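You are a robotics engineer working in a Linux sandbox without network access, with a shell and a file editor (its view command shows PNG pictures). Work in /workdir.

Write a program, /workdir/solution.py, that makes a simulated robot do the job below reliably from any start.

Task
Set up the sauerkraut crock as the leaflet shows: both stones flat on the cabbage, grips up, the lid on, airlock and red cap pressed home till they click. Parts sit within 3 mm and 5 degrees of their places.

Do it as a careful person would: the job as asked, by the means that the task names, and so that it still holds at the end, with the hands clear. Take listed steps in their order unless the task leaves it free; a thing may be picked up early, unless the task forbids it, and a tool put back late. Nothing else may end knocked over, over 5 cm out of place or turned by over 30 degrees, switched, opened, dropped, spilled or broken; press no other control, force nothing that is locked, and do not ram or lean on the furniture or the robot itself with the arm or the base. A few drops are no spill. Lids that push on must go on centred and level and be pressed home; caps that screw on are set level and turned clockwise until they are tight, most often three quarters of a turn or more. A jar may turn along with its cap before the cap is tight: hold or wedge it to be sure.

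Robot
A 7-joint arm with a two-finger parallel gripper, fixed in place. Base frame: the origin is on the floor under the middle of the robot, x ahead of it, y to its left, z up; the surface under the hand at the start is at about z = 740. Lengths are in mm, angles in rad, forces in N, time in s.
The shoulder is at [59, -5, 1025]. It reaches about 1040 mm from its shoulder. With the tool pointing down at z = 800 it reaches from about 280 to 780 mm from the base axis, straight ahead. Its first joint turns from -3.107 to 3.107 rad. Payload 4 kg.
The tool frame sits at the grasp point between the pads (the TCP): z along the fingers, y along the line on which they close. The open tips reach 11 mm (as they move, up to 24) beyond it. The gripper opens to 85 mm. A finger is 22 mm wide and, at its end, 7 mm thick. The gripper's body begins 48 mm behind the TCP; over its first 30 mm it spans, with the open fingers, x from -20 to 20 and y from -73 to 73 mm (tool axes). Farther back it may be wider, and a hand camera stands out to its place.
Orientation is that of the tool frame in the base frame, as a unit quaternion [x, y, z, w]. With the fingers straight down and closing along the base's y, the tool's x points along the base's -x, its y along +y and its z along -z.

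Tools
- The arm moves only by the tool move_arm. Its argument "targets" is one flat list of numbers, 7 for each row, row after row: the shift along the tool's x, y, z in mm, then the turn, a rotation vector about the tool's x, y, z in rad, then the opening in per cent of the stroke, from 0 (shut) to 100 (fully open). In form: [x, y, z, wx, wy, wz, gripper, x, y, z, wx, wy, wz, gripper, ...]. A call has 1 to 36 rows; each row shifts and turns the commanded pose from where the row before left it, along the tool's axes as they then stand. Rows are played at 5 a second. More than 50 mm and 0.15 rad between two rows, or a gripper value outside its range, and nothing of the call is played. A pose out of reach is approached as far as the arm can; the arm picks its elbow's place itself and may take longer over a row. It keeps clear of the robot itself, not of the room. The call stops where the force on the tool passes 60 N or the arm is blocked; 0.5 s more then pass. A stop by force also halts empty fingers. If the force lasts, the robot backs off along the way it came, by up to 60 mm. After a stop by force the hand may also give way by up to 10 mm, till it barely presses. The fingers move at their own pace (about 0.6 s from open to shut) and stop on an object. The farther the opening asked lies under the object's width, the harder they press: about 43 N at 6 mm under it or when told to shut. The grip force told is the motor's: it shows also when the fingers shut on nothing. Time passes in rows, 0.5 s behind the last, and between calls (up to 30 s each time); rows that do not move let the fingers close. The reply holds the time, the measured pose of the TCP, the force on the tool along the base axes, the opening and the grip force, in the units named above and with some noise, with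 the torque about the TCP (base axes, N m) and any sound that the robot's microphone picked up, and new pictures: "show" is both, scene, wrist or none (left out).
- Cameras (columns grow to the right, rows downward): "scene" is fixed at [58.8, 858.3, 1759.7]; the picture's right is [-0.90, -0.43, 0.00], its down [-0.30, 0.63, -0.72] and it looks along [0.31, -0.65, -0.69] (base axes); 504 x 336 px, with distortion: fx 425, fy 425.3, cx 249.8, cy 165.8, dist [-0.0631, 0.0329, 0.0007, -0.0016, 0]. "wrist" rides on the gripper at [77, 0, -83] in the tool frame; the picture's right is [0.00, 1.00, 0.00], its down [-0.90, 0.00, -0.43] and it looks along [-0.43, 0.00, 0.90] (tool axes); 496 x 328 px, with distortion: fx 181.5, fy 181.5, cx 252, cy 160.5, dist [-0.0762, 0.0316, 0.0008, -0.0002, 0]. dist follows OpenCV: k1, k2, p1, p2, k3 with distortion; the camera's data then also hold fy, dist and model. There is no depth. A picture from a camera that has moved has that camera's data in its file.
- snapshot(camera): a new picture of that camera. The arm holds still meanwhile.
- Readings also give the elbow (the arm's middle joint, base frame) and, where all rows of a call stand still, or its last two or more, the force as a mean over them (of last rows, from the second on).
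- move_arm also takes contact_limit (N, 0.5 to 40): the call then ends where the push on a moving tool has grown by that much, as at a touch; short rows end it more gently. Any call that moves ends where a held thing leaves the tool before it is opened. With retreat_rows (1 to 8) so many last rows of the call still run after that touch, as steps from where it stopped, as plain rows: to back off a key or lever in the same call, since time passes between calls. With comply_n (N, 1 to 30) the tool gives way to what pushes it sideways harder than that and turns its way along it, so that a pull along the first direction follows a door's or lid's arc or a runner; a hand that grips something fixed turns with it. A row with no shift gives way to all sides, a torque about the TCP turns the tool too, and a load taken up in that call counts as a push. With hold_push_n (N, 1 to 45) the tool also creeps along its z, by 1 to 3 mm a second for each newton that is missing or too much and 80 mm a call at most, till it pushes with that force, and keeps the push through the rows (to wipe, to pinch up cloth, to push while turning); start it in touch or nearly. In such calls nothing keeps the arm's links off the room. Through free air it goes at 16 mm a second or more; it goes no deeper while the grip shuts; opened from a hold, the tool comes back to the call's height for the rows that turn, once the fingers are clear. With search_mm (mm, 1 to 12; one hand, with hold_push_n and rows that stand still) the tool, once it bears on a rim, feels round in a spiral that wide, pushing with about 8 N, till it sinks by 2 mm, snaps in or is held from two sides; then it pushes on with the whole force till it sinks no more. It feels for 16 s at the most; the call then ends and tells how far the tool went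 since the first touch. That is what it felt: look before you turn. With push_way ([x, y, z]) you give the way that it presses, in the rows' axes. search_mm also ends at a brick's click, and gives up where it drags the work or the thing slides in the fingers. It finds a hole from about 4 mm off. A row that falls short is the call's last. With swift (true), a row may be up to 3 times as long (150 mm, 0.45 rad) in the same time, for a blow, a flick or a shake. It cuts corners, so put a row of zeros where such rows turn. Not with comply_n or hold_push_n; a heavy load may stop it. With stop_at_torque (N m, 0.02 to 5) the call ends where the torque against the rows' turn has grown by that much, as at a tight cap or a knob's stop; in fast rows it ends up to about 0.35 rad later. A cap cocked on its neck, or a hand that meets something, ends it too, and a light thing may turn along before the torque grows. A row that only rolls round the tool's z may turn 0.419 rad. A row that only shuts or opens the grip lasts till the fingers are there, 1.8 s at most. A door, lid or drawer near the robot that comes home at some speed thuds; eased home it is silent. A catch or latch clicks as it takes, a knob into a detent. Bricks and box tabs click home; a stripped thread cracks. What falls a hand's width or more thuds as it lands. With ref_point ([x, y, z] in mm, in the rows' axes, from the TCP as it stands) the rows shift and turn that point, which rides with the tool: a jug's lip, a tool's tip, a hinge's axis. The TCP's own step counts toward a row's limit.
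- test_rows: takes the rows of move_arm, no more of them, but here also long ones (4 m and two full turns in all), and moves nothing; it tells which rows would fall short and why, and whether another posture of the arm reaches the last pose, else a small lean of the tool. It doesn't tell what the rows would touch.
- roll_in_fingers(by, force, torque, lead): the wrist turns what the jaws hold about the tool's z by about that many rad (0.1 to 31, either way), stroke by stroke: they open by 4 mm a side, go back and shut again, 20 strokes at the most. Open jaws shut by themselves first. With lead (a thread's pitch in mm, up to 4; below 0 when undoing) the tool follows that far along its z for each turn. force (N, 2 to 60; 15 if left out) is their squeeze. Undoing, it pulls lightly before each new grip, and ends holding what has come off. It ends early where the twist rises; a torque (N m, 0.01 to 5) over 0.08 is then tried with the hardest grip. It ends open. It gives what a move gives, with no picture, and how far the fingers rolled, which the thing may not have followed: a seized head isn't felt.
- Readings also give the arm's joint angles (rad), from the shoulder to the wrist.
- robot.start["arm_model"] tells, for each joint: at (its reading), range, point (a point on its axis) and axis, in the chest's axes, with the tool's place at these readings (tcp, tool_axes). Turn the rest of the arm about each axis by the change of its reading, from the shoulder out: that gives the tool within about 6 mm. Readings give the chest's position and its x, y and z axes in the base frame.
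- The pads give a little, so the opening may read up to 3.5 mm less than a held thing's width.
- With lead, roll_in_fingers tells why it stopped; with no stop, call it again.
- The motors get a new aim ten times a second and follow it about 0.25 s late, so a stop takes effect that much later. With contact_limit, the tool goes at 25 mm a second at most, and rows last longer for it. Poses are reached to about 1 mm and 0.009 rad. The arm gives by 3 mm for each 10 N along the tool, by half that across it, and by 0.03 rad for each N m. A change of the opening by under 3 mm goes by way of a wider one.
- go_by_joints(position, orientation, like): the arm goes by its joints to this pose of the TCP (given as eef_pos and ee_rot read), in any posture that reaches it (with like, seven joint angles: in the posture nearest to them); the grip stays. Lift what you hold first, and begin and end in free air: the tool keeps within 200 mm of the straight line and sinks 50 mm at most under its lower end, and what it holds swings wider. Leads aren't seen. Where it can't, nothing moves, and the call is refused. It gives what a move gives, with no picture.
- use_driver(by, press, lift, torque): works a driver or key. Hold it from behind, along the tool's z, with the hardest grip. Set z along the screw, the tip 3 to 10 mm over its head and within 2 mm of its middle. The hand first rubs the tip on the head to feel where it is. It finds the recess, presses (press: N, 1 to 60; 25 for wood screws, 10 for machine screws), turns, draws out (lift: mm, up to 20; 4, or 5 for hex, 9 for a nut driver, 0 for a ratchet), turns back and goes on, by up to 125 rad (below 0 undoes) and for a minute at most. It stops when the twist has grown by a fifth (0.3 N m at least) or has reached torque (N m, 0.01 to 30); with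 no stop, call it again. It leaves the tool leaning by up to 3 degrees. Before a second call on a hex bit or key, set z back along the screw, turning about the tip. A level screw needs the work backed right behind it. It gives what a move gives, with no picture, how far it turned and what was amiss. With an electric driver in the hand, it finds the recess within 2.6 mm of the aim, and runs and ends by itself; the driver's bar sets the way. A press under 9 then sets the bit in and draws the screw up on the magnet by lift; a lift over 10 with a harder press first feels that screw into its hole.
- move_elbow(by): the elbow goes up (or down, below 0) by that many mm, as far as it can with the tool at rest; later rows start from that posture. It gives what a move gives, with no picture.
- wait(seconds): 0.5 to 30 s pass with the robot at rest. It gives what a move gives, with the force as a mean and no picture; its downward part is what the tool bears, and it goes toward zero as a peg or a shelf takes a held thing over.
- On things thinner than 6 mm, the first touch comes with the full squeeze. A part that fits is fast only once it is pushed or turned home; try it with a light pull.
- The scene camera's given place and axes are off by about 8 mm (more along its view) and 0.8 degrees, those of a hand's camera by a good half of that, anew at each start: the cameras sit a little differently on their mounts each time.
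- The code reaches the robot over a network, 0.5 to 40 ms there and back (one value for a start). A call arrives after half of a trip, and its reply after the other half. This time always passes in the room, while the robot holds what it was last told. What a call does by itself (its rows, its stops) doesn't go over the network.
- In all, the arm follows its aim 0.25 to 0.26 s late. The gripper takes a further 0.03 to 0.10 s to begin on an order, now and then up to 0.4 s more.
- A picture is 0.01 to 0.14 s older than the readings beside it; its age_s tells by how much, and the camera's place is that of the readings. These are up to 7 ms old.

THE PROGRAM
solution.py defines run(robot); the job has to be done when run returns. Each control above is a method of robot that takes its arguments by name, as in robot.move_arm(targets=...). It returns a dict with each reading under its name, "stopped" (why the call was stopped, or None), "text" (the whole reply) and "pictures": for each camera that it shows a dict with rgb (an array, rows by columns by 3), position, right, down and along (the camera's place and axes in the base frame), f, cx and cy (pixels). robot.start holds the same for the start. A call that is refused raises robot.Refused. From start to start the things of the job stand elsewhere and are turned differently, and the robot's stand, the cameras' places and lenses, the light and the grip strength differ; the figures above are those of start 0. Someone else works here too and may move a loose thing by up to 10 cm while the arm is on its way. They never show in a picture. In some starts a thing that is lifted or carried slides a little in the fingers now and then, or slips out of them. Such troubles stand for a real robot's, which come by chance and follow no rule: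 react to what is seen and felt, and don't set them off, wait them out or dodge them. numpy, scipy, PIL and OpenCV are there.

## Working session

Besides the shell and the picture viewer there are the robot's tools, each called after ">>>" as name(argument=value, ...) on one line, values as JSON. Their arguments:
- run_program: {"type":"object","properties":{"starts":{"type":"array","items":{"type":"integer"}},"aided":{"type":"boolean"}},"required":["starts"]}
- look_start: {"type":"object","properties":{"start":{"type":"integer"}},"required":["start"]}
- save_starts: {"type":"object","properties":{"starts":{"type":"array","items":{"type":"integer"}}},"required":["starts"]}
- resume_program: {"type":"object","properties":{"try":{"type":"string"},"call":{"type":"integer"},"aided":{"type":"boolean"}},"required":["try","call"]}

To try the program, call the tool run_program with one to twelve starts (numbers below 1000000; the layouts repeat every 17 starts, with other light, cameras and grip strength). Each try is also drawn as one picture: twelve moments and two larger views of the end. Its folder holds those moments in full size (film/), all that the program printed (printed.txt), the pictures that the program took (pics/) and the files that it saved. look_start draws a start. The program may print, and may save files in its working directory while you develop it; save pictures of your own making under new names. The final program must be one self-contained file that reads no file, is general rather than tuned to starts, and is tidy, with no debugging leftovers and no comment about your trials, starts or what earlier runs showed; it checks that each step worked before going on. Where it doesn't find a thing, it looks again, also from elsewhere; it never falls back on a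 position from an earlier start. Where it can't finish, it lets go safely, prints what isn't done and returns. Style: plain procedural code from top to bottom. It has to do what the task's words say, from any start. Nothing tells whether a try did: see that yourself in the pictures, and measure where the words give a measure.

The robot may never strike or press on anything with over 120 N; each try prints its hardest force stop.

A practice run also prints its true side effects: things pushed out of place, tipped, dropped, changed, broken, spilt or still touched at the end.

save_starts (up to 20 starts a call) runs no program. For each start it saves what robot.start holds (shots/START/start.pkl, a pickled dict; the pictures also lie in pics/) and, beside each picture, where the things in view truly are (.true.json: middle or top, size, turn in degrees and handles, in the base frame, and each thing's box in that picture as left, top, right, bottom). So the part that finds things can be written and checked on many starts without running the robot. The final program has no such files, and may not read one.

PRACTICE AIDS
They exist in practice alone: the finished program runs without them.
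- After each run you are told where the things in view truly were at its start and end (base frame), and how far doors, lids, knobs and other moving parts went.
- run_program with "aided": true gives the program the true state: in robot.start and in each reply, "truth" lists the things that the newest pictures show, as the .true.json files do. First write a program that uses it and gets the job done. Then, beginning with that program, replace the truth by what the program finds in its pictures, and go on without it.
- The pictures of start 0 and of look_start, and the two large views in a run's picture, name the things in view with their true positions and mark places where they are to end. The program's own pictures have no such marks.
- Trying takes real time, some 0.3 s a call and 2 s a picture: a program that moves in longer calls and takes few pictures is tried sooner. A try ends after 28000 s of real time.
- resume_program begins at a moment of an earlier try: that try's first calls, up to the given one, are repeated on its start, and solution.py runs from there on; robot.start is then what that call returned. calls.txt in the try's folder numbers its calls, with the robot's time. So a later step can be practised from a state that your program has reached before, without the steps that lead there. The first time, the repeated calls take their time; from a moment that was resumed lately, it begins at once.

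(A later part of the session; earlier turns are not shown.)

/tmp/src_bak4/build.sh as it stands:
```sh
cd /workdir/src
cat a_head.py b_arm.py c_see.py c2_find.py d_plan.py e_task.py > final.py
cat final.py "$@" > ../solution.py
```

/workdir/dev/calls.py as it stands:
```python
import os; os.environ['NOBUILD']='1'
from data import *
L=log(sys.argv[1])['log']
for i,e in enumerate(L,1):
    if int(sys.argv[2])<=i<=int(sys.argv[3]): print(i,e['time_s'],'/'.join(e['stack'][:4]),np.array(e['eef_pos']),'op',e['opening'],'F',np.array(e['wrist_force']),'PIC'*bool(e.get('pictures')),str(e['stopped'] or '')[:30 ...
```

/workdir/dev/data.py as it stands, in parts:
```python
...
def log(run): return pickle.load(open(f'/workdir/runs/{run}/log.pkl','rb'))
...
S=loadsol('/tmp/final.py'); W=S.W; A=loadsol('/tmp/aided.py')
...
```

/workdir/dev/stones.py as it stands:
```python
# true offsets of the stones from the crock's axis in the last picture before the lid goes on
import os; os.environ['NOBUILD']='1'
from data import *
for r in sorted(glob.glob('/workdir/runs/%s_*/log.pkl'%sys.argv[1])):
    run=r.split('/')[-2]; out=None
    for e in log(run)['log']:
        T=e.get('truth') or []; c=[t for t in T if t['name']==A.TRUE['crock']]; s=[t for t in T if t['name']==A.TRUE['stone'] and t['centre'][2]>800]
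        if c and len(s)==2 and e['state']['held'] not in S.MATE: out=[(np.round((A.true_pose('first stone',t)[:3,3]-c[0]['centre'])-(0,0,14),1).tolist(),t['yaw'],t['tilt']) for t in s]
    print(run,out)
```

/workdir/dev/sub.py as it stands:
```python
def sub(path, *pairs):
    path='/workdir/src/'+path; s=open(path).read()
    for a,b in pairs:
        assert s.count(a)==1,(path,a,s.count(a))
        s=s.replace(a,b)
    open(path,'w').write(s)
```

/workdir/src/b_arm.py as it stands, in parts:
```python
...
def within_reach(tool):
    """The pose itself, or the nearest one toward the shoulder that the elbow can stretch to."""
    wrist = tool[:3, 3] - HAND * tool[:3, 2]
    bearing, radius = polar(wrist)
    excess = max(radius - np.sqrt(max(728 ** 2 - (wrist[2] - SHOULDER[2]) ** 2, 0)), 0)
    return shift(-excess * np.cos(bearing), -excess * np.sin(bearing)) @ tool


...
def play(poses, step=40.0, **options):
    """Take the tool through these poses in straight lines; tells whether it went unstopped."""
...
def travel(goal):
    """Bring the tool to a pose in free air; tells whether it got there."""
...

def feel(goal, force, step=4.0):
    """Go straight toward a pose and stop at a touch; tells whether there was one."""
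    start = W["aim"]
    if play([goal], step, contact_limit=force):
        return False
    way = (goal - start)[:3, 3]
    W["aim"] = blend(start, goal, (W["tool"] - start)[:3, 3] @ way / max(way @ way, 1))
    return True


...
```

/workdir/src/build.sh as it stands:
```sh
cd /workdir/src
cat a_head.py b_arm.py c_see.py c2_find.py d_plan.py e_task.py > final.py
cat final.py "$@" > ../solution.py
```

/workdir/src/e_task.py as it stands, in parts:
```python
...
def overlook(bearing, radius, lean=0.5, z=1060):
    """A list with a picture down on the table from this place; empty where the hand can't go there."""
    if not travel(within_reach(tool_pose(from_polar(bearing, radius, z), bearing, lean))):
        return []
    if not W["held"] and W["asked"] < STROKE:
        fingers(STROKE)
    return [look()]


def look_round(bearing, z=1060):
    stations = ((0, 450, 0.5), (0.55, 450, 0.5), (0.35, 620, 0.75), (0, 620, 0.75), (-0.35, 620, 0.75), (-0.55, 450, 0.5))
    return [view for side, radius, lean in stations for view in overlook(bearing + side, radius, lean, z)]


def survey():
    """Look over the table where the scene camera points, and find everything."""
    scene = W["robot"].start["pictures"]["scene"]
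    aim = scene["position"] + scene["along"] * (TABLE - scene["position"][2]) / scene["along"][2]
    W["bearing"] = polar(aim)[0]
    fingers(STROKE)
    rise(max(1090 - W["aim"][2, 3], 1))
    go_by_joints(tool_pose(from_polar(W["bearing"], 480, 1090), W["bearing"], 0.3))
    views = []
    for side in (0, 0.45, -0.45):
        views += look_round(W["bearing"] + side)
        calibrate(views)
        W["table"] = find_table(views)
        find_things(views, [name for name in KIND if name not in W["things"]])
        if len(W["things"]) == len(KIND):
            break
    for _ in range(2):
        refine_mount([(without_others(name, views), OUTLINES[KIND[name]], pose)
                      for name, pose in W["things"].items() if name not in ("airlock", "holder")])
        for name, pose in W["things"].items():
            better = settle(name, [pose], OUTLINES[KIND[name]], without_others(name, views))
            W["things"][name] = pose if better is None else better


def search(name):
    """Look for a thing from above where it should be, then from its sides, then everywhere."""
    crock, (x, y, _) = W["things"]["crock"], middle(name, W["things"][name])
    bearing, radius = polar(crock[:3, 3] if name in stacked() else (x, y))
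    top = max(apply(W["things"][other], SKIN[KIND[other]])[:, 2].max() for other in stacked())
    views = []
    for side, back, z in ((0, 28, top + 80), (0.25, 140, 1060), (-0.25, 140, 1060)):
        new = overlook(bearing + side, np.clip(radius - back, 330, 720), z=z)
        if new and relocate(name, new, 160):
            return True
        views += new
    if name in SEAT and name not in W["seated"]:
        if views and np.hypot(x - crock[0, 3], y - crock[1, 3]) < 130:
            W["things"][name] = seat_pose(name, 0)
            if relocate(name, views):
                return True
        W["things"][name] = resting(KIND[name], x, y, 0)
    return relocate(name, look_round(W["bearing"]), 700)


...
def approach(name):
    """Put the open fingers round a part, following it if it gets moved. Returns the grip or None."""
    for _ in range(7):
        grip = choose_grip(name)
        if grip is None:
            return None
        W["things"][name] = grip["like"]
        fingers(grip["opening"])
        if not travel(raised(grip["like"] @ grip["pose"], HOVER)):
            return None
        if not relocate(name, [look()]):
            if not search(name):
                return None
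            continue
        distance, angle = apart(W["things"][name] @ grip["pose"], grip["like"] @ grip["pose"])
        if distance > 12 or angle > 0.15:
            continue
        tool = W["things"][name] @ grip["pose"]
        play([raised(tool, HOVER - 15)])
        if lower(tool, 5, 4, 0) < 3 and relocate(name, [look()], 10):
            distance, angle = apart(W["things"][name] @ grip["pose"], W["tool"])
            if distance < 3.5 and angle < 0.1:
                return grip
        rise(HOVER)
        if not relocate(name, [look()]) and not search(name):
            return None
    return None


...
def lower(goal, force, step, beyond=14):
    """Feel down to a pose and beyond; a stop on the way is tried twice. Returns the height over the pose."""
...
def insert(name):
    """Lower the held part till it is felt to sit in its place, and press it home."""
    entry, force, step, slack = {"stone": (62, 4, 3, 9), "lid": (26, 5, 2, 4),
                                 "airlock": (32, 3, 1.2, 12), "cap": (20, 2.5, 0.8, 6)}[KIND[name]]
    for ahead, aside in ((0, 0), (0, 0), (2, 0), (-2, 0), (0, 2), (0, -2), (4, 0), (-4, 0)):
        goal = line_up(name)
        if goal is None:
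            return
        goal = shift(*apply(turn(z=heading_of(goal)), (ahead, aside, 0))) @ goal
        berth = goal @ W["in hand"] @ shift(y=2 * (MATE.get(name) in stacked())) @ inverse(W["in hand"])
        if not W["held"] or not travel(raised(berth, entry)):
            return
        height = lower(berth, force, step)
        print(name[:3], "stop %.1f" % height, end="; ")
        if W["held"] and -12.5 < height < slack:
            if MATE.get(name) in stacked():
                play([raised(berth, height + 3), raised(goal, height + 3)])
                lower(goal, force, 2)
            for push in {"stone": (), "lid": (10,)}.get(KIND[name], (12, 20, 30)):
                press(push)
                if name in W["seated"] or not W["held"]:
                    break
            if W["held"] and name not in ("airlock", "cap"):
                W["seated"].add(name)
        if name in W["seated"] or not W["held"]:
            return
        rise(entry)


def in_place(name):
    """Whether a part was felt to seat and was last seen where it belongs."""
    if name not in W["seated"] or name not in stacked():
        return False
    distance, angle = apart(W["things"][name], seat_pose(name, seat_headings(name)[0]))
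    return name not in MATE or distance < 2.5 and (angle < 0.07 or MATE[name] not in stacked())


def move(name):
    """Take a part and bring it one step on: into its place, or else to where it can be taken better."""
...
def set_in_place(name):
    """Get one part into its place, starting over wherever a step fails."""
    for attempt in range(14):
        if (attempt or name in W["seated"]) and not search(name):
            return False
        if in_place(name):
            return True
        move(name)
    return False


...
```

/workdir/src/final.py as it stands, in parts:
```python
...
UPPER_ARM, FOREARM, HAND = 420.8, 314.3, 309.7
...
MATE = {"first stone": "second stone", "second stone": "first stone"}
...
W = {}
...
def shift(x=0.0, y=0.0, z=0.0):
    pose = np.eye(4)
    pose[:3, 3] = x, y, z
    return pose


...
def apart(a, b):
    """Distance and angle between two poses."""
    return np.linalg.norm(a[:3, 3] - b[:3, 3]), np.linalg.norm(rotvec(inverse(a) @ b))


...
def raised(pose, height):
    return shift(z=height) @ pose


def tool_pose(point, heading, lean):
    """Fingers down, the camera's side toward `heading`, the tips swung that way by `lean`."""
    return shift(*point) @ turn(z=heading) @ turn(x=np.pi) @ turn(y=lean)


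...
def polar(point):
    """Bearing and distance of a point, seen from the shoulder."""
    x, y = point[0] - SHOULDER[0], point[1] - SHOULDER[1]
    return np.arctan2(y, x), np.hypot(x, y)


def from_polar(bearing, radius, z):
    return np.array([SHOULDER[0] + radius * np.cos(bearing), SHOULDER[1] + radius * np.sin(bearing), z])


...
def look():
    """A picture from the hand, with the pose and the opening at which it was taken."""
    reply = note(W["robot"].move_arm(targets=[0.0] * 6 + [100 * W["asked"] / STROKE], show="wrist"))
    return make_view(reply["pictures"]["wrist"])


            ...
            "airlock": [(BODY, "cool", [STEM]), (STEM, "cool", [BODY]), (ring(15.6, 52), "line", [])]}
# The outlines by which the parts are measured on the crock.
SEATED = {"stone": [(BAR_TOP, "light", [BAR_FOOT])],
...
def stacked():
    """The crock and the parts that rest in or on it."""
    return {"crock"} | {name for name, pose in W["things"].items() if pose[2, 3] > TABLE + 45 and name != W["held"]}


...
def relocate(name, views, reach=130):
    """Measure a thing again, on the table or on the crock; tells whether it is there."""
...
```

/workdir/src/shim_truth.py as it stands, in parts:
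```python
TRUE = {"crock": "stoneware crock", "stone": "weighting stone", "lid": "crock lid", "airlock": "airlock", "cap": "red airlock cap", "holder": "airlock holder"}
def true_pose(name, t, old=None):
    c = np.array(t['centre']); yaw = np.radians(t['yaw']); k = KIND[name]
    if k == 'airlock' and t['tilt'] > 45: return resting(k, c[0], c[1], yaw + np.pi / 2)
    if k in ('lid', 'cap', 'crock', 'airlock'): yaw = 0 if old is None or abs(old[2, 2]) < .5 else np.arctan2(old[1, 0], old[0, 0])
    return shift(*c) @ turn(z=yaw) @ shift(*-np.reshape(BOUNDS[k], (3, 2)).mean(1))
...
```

```bash
cd /workdir/dev; cat ../runs/022_start58/printed.txt | head -60; python3 calls.py 022_start58 15 70; python3 stones.py 022; python3 stones.py 020; cat st2.py
```

```text
fir stop -0.1;   see 56 first stone False moved 0 err [-0.9 -0.5  0. ] dbg 0.25 0.00
  see 66 first stone False moved 0 err [-0.4 -0.7  0. ] dbg 0.25 0.00
  see 76 first stone False moved 0 err [-0.4 -0.8  0. ] dbg 0.26 0.00
  see 86 first stone False moved 1 err [ 0.2 -0.5  0. ] dbg 0.25 0.00
  see 95 first stone False moved 1 err [ 0.5 -0.4  0. ] dbg 0.25 0.00
  see 104 first stone False moved 1 err [-0.6 -1.   0. ] dbg 0.24 0.00
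  see 114 first stone False moved 1 err [ 0.  -0.6  0. ] dbg 0.24 0.00
  see 128 first stone False moved 1 err [ 0.4 -0.6  0. ] dbg 0.24 0.00
  see 139 first stone False moved 1 err [ 0.  -0.4  0. ] dbg 0.25 0.00
  see 149 first stone False moved 1 err [ 0.7 -0.4  0. ] dbg 0.27 0.00
  see 157 first stone False moved 1 err [ 0.  -0.4  0. ] dbg 0.25 0.00
  see 165 first stone False moved 1 err [-0.1 -0.5  0. ] dbg 0.25 0.00
  see 174 first stone False moved 0 err [-0.1 -0.2  0. ] dbg 0.23 0.00
  see 184 first stone False moved 1 err [-0.1 -0.3  0. ] dbg 0.25 0.00
  see 199 first stone False moved 1 err [ 0.1 -0.4  0. ] dbg 0.26 0.00
  see 210 first stone False moved 1 err [0.6 0.1 0. ] dbg 0.27 0.00
  see 219 first stone False moved 0 err [-0.  -0.5  0. ] dbg 0.26 0.00
  see 229 first stone False moved 0 err [-0.1 -0.3  0. ] dbg 0.24 0.00
  see 239 first stone False moved 0 err [ 0.1 -0.1  0. ] dbg 0.25 0.00
  see 247 first stone False moved 1 err [ 0.4 -0.4  0. ] dbg 0.26 0.00
  see 255 first stone False moved 1 err [ 0.4 -0.5  0. ] dbg 0.27 0.00
  see 267 first stone False moved 0 err [-0.5 -0.1  0. ] dbg 0.25 0.00
  see 277 first stone False moved 1 err [ 0.4 -0.4  0. ] dbg 0.25 0.00
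  see 286 first stone False moved 0 err [ 0.3 -0.3  0. ] dbg 0.23 0.00
  see 294 first stone False moved 0 err [-0.  -0.4  0. ] dbg 0.28 0.00
  see 303 first stone False moved 1 err [ 0.3 -0.6  0. ] dbg 0.27 0.00
  see 313 first stone False moved 0 err [ 0.1 -0.3  0. ] dbg 0.24 0.00
  see 322 first stone False moved 1 err [ 0.4 -0.5  0. ] dbg 0.22 0.00
  see 333 first stone False moved 1 err [ 0.1 -0.2  0. ] dbg 0.25 0.00
  see 342 first stone False moved 1 err [-0.4 -0.3  0. ] dbg 0.23 0.00
  see 353 first stone False moved 0 err [ 0.3 -0.   0. ] dbg 0.23 0.00
  see 362 first stone False moved 0 err [-0.1 -0.7  0. ] dbg 0.23 0.00
  see 370 first stone False moved 0 err [ 0.  -0.3  0. ] dbg 0.27 0.00
  see 379 first stone False moved 1 err [-0.1 -0.7  0. ] dbg 0.25 0.00
  see 387 first stone False moved 0 err [-0.2 -0.2  0. ] dbg 0.24 0.00
sec stop -0.1; lid stop 0.2;   hand 462 airlock [ 1.1  0.  -2.3] tilt 90
air stop 22.2; air stop 22.1;   hand 499 airlock [-1.7  0.   0.9] tilt 1
air stop 22.4;   hand 506 airlock [-1.6 -0.   0.9] tilt 1
air stop 0.3; cap stop 0.6; The crock is set up.
END done ['airlock', 'cap', 'first stone', 'lid', 'second stone'] t 816.1 calls 539 pics 146 cpu 60
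15 32.3 look/overlook/look_round/survey [ 666.7  124.7 1056.9] op 84.8 F [-0.6  0.4 -0.4] PIC 
16 37.0 play/travel/overlook/look_round [ 674.1  -94.1 1064.9] op 84.8 F [-0.5  0.1 -0.2]  
17 38.2 play/travel/overlook/look_round [ 674.2  -93.5 1064.9] op 84.8 F [ 0.5 -0.5  0.2]  
18 39.6 play/rise/travel/overlook [ 673.5  -93.  1079.7] op 84.8 F [ 0.6 -0.6 -0.6]  
19 40.3 go_by_joints/travel/overlook/look_round [ 673.5  -93.  1079.6] op 84.8 F [-1.  -0.8 -0.5]  
20 41.1 play/travel/overlook/look_round [ 673.   -93.6 1061.1] op 84.8 F [ 1.  -0.2  0.5]  
21 41.8 look/overlook/look_round/survey [ 673.   -93.9 1060.9] op 84.8 F [-0.6 -0.1  0.6] PIC 
22 46.4 play/travel/overlook/look_round [ 482.7 -151.3 1057.2] op 84.8 F [ 0.5 -0.2 -1. ]  
23 47.6 play/travel/overlook/look_round [ 482.7 -151.2 1057.1] op 84.8 F [0.4 0.1 1.2]  
24 48.9 play/rise/travel/overlook [ 483.8 -154.4 1083. ] op 84.8 F [-0.4 -0.4 -0.1]  
25 50.1 play/rise/travel/overlook [ 483.6 -154.4 1082.5] op 84.8 F [-0.1  0.1  0.8]  
26 51.0 go_by_joints/travel/overlook/look_round [ 483.6 -154.4 1082.6] op 84.8 F [-0.3  0.2 -0.6]  
27 51.7 play/travel/overlook/look_round [ 481.3 -155.9 1059.2] op 84.8 F [-0.9 -0.7  0.2]  
28 52.9 play/travel/overlook/look_round [ 481.4 -155.8 1059.4] op 84.8 F [ 0.4 -0.3 -0.3]  
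29 53.6 look/overlook/look_round/survey [ 481.4 -155.8 1059.4] op 84.8 F [0.2 0.3 0.2] PIC 
30 66.7 fingers/approach/pick/move [ 481.4 -155.8 1059.4] op 40.7 F [-0.1 -0.1  0.5]  
31 72.7 play/travel/approach/pick [460.9 -46.9 854. ] op 40.7 F [ 0.1  0.  -0.8]  
32 73.4 look/approach/pick/move [461.  -46.8 854.5] op 40.7 F [ 0.3 -0.3 -0.7] PIC 
33 74.3 play/approach/pick/move [460.5 -46.  840.4] op 40.7 F [ 0.7 -0.7  0.1]  
34 77.6 play/feel/lower/approach [461.2 -45.5 784.2] op 40.7 F [0.4 0.3 0.2]  
35 78.3 look/approach/pick/move [461.3 -45.4 784.5] op 40.7 F [0.4 0.8 0.1] PIC 
36 79.6 fingers/grasp/pick/move [461.1 -45.3 784.6] op 14.1 F [-0.6 -0.1  0.6]  
37 81.1 play/rise/pick/move [461.1 -45.8 854.7] op 14.1 F [ 0.5  0.2 -1.3]  
38 86.1 play/travel/hover/line_up [681.6 -95.1 938.8] op 14.1 F [ 0.9 -0.3 -2.9]  
39 87.3 play/travel/hover/line_up [681.1 -95.1 939.1] op 14.1 F [ 0.2 -0.2 -2.6]  
40 88.0 look/hover/line_up/insert [681.1 -95.1 939.1] op 14.1 F [ 0.4 -0.4 -1.9] PIC 
41 89.1 play/travel/insert/move [ 716.5 -104.2  924. ] op 14.1 F [-0.2 -0.8 -1.7]  
42 94.5 play/feel/lower/insert [ 718.  -103.4  862.4] op 14.1 F [ 0.5  0.1 -2.3]  stopped in row 25: the force o
43 95.5 fingers/let_go/move/set_in_place [ 717.2 -103.1  862.6] op 24.4 F [-0.3 -1.1  0.2]  
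44 97.0 play/rise/let_go/move [ 716.3 -102.9  929.8] op 24.4 F [-0.8  0.7 -0.1]  
45 98.2 play/rise/let_go/move [ 716.8 -102.5  930.1] op 24.4 F [ 0.1 -0.5 -0.2]  
46 100.1 play/travel/overlook/search [ 681.2 -123.1  948.4] op 24.4 F [-0.2  0.1  0.2]  
47 101.2 fingers/overlook/search/set_in_place [ 681.3 -123.2  948.2] op 85.1 F [-0.1  0.7  0.2]  
48 101.9 look/overlook/search/set_in_place [ 681.3 -123.2  948.2] op 85.1 F [-0.3  0.1  0.3] PIC 
49 103.5 fingers/approach/pick/move [ 681.3 -123.2  948.2] op 27.6 F [-0.3 -0.6  0.1]  
50 105.2 play/travel/approach/pick [ 720.1 -101.9  933.6] op 27.6 F [-0.2  0.6  1.7]  
51 106.4 play/travel/approach/pick [ 720.  -101.7  932.3] op 27.6 F [-0.9 -0.5 -0.4]  
52 107.2 look/approach/pick/move [ 720.  -101.7  932.3] op 27.6 F [-0.1 -0.7  0.8] PIC 
53 108.1 play/approach/pick/move [ 718.2 -102.5  918.6] op 27.6 F [-0.1  0.1  1.5]  
54 109.3 play/approach/pick/move [ 718.1 -102.7  917.9] op 27.6 F [ 0.5 -0.9  1.1]  
55 112.6 play/feel/lower/approach [ 717.1 -103.6  861.7] op 27.6 F [-0.1  0.3 -0.7]  
56 113.3 look/approach/pick/move [ 717.1 -103.7  862.1] op 27.6 F [-0.5  0.3  1. ] PIC 
57 115.1 play/rise/approach/pick [ 717.6 -102.4  933.7] op 27.6 F [-0.1 -0.7  0. ]  
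58 116.3 play/rise/approach/pick [ 717.6 -102.2  933.5] op 27.6 F [-0.3  0.1  0.2]  
59 117.0 look/approach/pick/move [ 717.6 -102.2  933.6] op 27.6 F [0.8 0.2 0.4] PIC 
60 118.2 fingers/approach/pick/move [ 717.6 -102.2  933.6] op 27.6 F [-0.2  0.8  0. ]  
61 118.9 play/travel/approach/pick [ 717.3 -102.8  933.6] op 27.6 F [ 0.2 -0.5 -0.6]  
62 119.6 look/approach/pick/move [ 717.2 -103.   933.5] op 27.6 F [-0.4 -0.6 -0.7] PIC 
63 120.5 play/approach/pick/move [ 717.6 -102.1  918.6] op 27.6 F [ 0.  -0.5  0.8]  
64 121.7 play/approach/pick/move [ 717.5 -102.5  918.1] op 27.6 F [ 0.3  1.  -0.5]  
65 125.0 play/feel/lower/approach [ 717.5 -103.5  861.7] op 27.6 F [-0.2  0.   0.2]  
66 125.7 look/approach/pick/move [ 717.5 -103.6  862.2] op 27.6 F [-1.5  0.2 -0.6] PIC 
67 127.4 play/rise/approach/pick [ 717.6 -102.9  932.7] op 27.6 F [-0.6 -1.2  0.5]  
68 128.2 look/approach/pick/move [ 717.7 -102.6  932.5] op 27.6 F [ 0.3 -0.4 -0.3] PIC 
69 129.4 fingers/approach/pick/move [ 717.6 -102.6  932.5] op 27.6 F [-1.1  0.7 -0.4]  
70 130.1 play/travel/approach/pick [ 719.3 -103.5  933. ] op 27.6 F [0.4 0.6 0.5]  
022_start51 None
022_start52 [([0.0, -0.0, 0.0], 150.0, 0), ([-1.0, -1.0, 0.0], -30.0, 0)]
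022_start53 [([-1.0, -2.0, 0.0], 0.0, 0), ([-1.0, 1.0, 0.0], 180.0, 0)]
022_start54 [([-0.3, -1.8, 0.0], -16.0, 0), ([0.8, -1.0, 0.0], 165.0, 0)]
022_start55 [([-0.5, -1.0, 0.0], 1.0, 0), ([1.0, 1.0, 0.0], 180.0, 0)]
022_start57 [([-1.2, 0.2, 0.0], -135.0, 0), ([-1.5, -0.9, 0.0], 43.0, 0)]
022_start58 [([2.7, -0.8, 0.0], -16.0, 0), ([1.8, 2.0, 0.0], 165.0, 0)]
022_start60 [([-1.0, -1.5, 0.0], -91.0, 0), ([1.0, 0.5, 0.0], 91.0, 0)]
022_start61 [([1.0, 2.0, 0.0], 180.0, 0), ([0.0, -1.0, 0.0], 0.0, 0)]
022_start62 [([-2.0, 1.0, 0.0], -120.0, 0), ([-0.0, 0.0, 0.0], 60.0, 0)]
022_start64 [([-0.0, 0.2, 0.0], 75.0, 0), ([0.0, 0.8, 0.0], -105.0, 0)]
022_start65 [([0.7, -0.8, 0.0], -16.0, 0), ([-0.2, 1.0, 0.0], 165.0, 0)]
020_start39 [([-1.8, -1.0, 0.0], -15.0, 0), ([-1.2, 1.0, 0.0], 165.0, 0)]
020_start42 [([-1.0, 1.0, 0.0], -120.0, 0), ([1.0, -2.0, 0.0], 60.0, 0)]
020_start46 [([-0.5, -1.0, 0.0], -1.0, 0), ([-2.5, 2.0, 0.0], 179.0, 0)]
020_start50 [([-1.0, 0.0, 0.0], 0.0, 0), ([1.0, 1.0, 0.0], 180.0, 0)]
import os; os.environ['NOBUILD']='1'
from data import *
from scipy.spatial.transform import Rotation as R
G=[];P=[]
for r in sorted(glob.glob('/workdir/runs/0[12][0-9]_*/log.pkl')):
    run=r.split('/')[-2]
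    if run[:3]<(sys.argv[1] if len(sys.argv)>1 else '018'): continue
    L=log(run)['log']
    for i,e in enumerate(L):
        st=e['state']; n=st['held']; T=e.get('truth') or []
        s=[t for t in T if t['name']==A.TRUE['stone']]; c=[t for t in T if t['name']==A.TRUE['crock']]
        if n in S.MATE and s and e.get('pictures') and e['opening']>8:
            t=min(s,key=lambda t:np.linalg.norm(np.array(t['centre'])-e['eef_pos']))
            tool=S.shift(*e['eef_pos']); tool[:3,:3]=R.from_quat(e['ee_rot']).as_matrix()
            if t['tilt']<2:
                tp=A.true_pose(n,t); b=tool@st['inhand']; d=S.inverse(tp)@b
                G.append((e['opening']>30,*d[:2,3],np.degrees(S.rotvec(d)[2])))
        if e['stack'][:2]==['fingers','let_go'] and e['eef_pos'][2]>840 and e['eef_pos'][2]<870 and c and s:
            T=L[i+1]['truth']; t=min([t for t in T if t['name']==A.TRUE['stone']],key=lambda t:np.linalg.norm(np.array(t['centre'])-e['eef_pos']))
            tp=A.true_pose('first stone',t); P.append((run[9:],e['opening']>40,*(tp[:3,:3].T@(tp[:3,3]-c[0]['centre']))[:2]))
G=np.array(G,float)
for w in (0,1): g=G[G[:,0]==w,1:]; print('wide' if w else 'narrow',len(g),'believed-true',g.mean(0).round(2).tolist(),g.std(0).round(2).tolist())
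for w in (0,1): p=np.array([x[2:] for x in P if x[1]==w]); print('placed',w,len(p),p.mean(0).round(2).tolist(),p.std(0).round(2).tolist(),np.linalg.norm(p,axis=1).max().round(1))
```

```bash
cd /workdir/dev; cat > st3.py <<'EOF'
# error budget of the stones' placement
import os; os.environ['NOBUILD']='1'
from data import *
from scipy.spatial.transform import Rotation as R
rows=[]
def toolof(e):
    tool=S.shift(*e['eef_pos']); tool[:3,:3]=R.from_quat(e['ee_rot']).as_matrix(); return tool
for r in sorted(glob.glob('/workdir/runs/0[2-9][0-9]_*/log.pkl')):
    run=r.split('/')[-2]
    if run[:3]<sys.argv[1]: continue
    L=log(run)['log']
    for i,e in enumerate(L):
        if e['stack'][:2]==['fingers','let_go'] and 840<e['eef_pos'][2]<875 and L[i-1]['state']['held'] in S.MATE:
            p=L[i-1]; st=p['state']; n=st['held']; tool=toolof(p); b=tool@st['inhand']; cb=st['things']['crock'][:3,3]
            nxt=[x for x in L[i:] if x.get('pictures')][0]
            T=nxt.get('truth') or []; s=[t for t in T if t['name']==A.TRUE['stone']]; c=[t for t in T if t['name']==A.TRUE['crock']]
            if not(s and c): continue
            t=min(s,key=lambda t:np.linalg.norm(np.array(t['centre'])-e['eef_pos'])); tp=A.true_pose('first stone',t); Rt=b[:3,:3].T
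            ce=(Rt@(cb-c[0]['centre']))[:2]; te=(Rt@(b[:3,3]-cb))[:2]; he=(Rt@(tp[:3,3]-b[:3,3]))[:2]; tot=(Rt@(tp[:3,3]-c[0]['centre']))[:2]
            k=L.index(nxt); af=L[k+1]['state']['things']; me=(Rt@(af[n][:3,3]-af['crock'][:3,3]))[:2]
            print(run[4:],n[:3],'r%.0f'%S.polar(cb)[1],'crock',ce,'tool',te,'hand',he,'total',tot,'measured',me,'wide' if p['opening']>30 else '')
            rows.append(np.r_[ce,te,he,tot,me,me-tot])
rows=np.array(rows); np.set_printoptions(precision=2); print(rows.mean(0),rows.std(0),sep='\n')
EOF
python3 st3.py 020; grep -n "def true_pose" -A14 ../src/shim_truth.py
```

```text
start39 fir r615 crock [-1.7 -0.8] tool [0.8 1.3] hand [-0.8 -0.8] total [-1.7 -0.3] measured [-0.9  0.8] 
start39 sec r616 crock [1.2 0.1] tool [0.1 0.2] hand [ 0.2 -0.9] total [ 1.4 -0.7] measured [ 0.1 -0.7] 
start42 fir r675 crock [ 0.9 -0.2] tool [-0.9 -0.2] hand [-0.3 -1. ] total [-0.4 -1.4] measured [-0.9 -1. ] 
start42 sec r675 crock [-0.8 -0.2] tool [ 0.7 -0.6] hand [-1.2 -1. ] total [-1.2 -1.8] measured [ 0.7 -0.6] 
start46 fir r636 crock [ 1.9 -0.2] tool [-1.3 -0.3] hand [-0.5 -0.5] total [-0. -1.] measured [-0.4 -0.1] 
start46 sec r633 crock [ 2.9 -0.2] tool [-0.4 -0.6] hand [-0.  -0.2] total [ 2.4 -1. ] measured [-0.4 -0.6] 
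start50 fir r447 crock [-0.6  0.1] tool [0.4 0.9] hand [-0.8 -1. ] total [-1. -0.] measured [0.4 0.9] 
start50 sec r447 crock [ 0.5 -0.4] tool [-1.4  0.3] hand [ 0. -1.] total [-1. -1.] measured [-1.4 -0.2] 
start51 fir r358 crock [-0.7 -0.4] tool [0.9 0.1] hand [-0.8  0.1] total [-0.6 -0.2] measured [0.9 0.1] 
start52 fir r617 crock [-0.4 -0.6] tool [ 0.5 -0.5] hand [-0.5 -0.2] total [-0.4 -1.3] measured [-0.1 -0.9] 
start52 sec r617 crock [ 0.3 -0.4] tool [0.4 0.8] hand [-0.3 -0.3] total [0.5 0.1] measured [ 0.3 -0.4] 
start53 fir r643 crock [-0.9 -0.2] tool [2.5 0.1] hand [0.4 0.1] total [2. 0.] measured [ 2.5 -0.5] 
start53 fir r643 crock [-0.6 -0.4] tool [-0.2  0. ] hand [-0.3 -0.6] total [-1. -1.] measured [-1.1 -0.7] 
start53 sec r643 crock [ 0.8 -0.5] tool [ 0. -0.] hand [ 0.1 -0.5] total [ 1. -1.] measured [ 0.6 -0.5] 
start54 fir r622 crock [ 0.2 -0.1] tool [-0.8  0.9] hand [-0.4 -0. ] total [-1.1  0.7] measured [-1.1  0.8] 
start54 sec r622 crock [ 0.2 -0.3] tool [-0.8 -0.9] hand [ 0.9 -0.7] total [ 0.3 -1.8] measured [ 0.2 -1.6] 
start55 fir r603 crock [ 0.  -0.3] tool [-1.2  0. ] hand [0.1 0.2] total [-1.1 -0. ] measured [-1.8 -0.4] 
start55 sec r603 crock [ 0.4 -0.4] tool [-1.1  0. ] hand [ 0.2 -0.6] total [-0.5 -1. ] measured [-0.3 -0.2] 
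start57 fir r620 crock [ 0.5 -0.9] tool [0. 0.] hand [ 0.1 -0. ] total [ 0.7 -1. ] measured [-0.1 -0.5] 
start57 sec r621 crock [-0.5  0.3] tool [ 0.1 -1.4] hand [-1.4  1.5] total [-1.7  0.4] measured [-0.3  0. ] wide
start58 fir r661 crock [ 0.4 -1. ] tool [1.7 1.7] hand [1.  0.2] total [3.1 0.9] measured [3.2 0.9] 
start58 sec r660 crock [0.4 0.3] tool [-1.3 -1.7] hand [0.4 0.2] total [-0.5 -1.2] measured [-0.8 -2.3] 
start60 fir r530 crock [ 1.6 -0.2] tool [1.6 0.3] hand [-1.2 -0.1] total [2.  0.1] measured [1.4 0.1] 
start60 sec r531 crock [ 0.2 -1.5] tool [1.6 1.6] hand [-0.3  0.9] total [1.5 1. ] measured [1.8 2.3] wide
start60 sec r531 crock [-0.8 -1. ] tool [0.1 1.6] hand [ 1.2 -0.5] total [0.5 0. ] measured [-0.5  0.7] 
start61 fir r552 crock [ 0.2 -0.6] tool [-0.4 -0.3] hand [-0.8 -0.1] total [-1. -1.] measured [-0.7 -1. ] 
start61 sec r552 crock [-0.1  0.2] tool [-0.2 -0.2] hand [ 0.3 -0. ] total [0. 0.] measured [-0.4 -0.4] 
start62 fir r577 crock [-0.3 -0.4] tool [0.5 0.5] hand [-0.1 -0.1] total [0. 0.] measured [ 0.5 -0.3] 
start62 sec r578 crock [ 0.5 -0.5] tool [0.2 1.1] hand [0.2 0. ] total [0.9 0.6] measured [1.1 1.2] wide
start64 fir r626 crock [0.  0.6] tool [0.2 0.1] hand [-0.  -0.6] total [0.2 0.1] measured [ 0.4 -0.1] 
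start64 sec r626 crock [ 0.  -0.9] tool [0.4 1. ] hand [-1.1 -0.2] total [-0.7 -0.2] measured [0.3 0.4] 
start65 fir r571 crock [ 0.3 -0.1] tool [0.2 0.1] hand [-0.3  0.1] total [0.2 0.1] measured [-0.3 -0.5] 
start65 sec r571 crock [-0.1 -0.1] tool [ 0.4 -0.2] hand [ 0.7 -0.3] total [ 1.  -0.6] measured [ 0.4 -0.2] 
[ 0.18 -0.35  0.1   0.18 -0.16 -0.24  0.11 -0.4   0.1  -0.16 -0.01  0.24]
[0.86 0.43 0.92 0.79 0.63 0.54 1.19 0.74 1.06 0.85 0.9  0.57]
3:def true_pose(name, t, old=None):
4-    c = np.array(t['centre']); yaw = np.radians(t['yaw']); k = KIND[name]
5-    if k == 'airlock' and t['tilt'] > 45: return resting(k, c[0], c[1], yaw + np.pi / 2)
6-    if k in ('lid', 'cap', 'crock', 'airlock'): yaw = 0 if old is None or abs(old[2, 2]) < .5 else np.arctan2(old[1, 0], old[0, 0])
7-    return shift(*c) @ turn(z=yaw) @ shift(*-np.reshape(BOUNDS[k], (3, 2)).mean(1))
8-def find_things(views, names=()):
9-    T = [t for v in views for t in v['reply']['truth']]
10-    for name in KIND:
11-        for t in T:
12-            if t['name'] == TRUE[KIND[name]]:
13-                p = true_pose(name, t)
14-                if name != 'second stone' or apart(p, W['things']['first stone'])[0] > 20: W['things'][name] = p
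15-    for t in T:
16-        if t['name'] == 'leaflet' and np.hypot(*t['centre'][:2]) < 1250:
17-            P = np.array([(x, -96 + 193 * s, -133 + 265 * s) for x in np.linspace(-210, 210, 29) for s in np.linspace(0, 1, 23)])
```

```bash
cd /workdir/dev; python3 - <<'EOF'
from sub import sub
sub('b_arm.py',
('''def feel(goal, force, step=4.0):''','''def steady(goal):
    """Trim the aim until the measured tool stands on a pose close by."""
    for _ in range(3):
        if apart(goal, W["tool"])[0] > 0.5:
            W["aim"] = W["tool"]
            play([goal])


def feel(goal, force, step=4.0):'''))
sub('e_task.py',
('''    if not travel(within_reach(tool_pose(from_polar(bearing, radius, z), bearing, lean))):
        return []''','''    lean = min(lean, (radius - 245) / HAND)
    if not travel(within_reach(tool_pose(from_polar(bearing, radius, z), bearing, lean))):
        return []'''),
('''        if lower(tool, 5, 4, 0) < 3 and relocate(name, [look()], 10):''','''        if lower(tool, 5, 4, 0) < 3 and (name in stacked() or relocate(name, [look()], 10)):'''),
)
EOF
cat t6.py; cat fake.py | head -60
```

```text
# plan every layout with the truth
from data import *
from t3 import things
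import time,sys
def desc(g):
    if not g: return 'NONE'
    t=g['like']@g['pose']
    return '%d/%d/%d/%d%s'%(np.degrees(S.wrap(S.heading_of(t)-S.polar(t[:3,3])[0])),np.degrees(np.arccos(-t[2,2].clip(-1,1)))+.5,g['width'],g['opening']-g['width'],'D' if 'detour' in g else '')
def one(run):
    V,P=begin(run); T=things(V); W['things']=dict(T); W['table']=S.find_table(V); t0=time.time()
    W['leaflet']=S.find_leaflet(S.without_others('lid',V))
    W['work area']=A.W['work area']; W['in hand']=np.eye(4)
    S.choose_split(); out=''
    for n in S.SEAT:
        for _ in range(3):
            pr=S.direct_grip(n,W['things'][n])[0]
            g=S.choose_grip(n); out+=' %s %s(%.1f)'%(n[:2],desc(g),pr)
            if not g or 'detour' not in g: break
            W['things'][n]=g['detour']
        W['things'][n]=S.seat_pose(n,S.seat_headings(n)[0]); W['done'].add(n)
    return run[9:]+out+' %.0fs'%(time.time()-t0)
if __name__=='__main__':
    from multiprocessing import Pool
    cv2.setNumThreads(1)
    for o in Pool(2).map(one,[r for r in SURVEYS+NEW if len(sys.argv)<2 or r[9:] in sys.argv],1): print(o)
# kinematic stand-in for the robot, to test the planner without the simulator
import sys,json,pickle,types,numpy as np,importlib.util
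from scipy.spatial.transform import Rotation as Ro
def loadsol(path='/workdir/solution.py'):
    sp=importlib.util.spec_from_file_location('sol',path); S=importlib.util.module_from_spec(sp); sp.loader.exec_module(S); return S
```

```bash
cd /workdir/dev; python3 - <<'EOF'
from sub import sub
sub('e_task.py',
('''    return relocate(name, look_round(W["bearing"]), 700)
''','''    for side in (0, 0.45, -0.45):
        views = look_round(W["bearing"] + side)
        if views and relocate(name, views, 700):
            return True
    return False
'''),
('''        height = lower(berth, force, step)
''','''        steady(raised(berth, entry))
        height = lower(berth, force, step)
'''),
('''            if MATE.get(name) in stacked():
                play([raised(berth, height + 3), raised(goal, height + 3)])
                lower(goal, force, 2)
''','''            if name in MATE:
                play([raised(W["aim"], 3)])
                steady(raised(goal, height + 3))
                lower(goal, force, 2)
'''),
('''        if (attempt or name in W["seated"]) and not search(name):
            return False
        if in_place(name):
            return True
        move(name)
    return False
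''','''        if (attempt or name in W["seated"]) and not search(name) or in_place(name):
            break
        move(name)
    return in_place(name)
'''),
)
EOF
cd ..; sh src/build.sh shim_log.py shim_check.py
```

```text
(no output)
```

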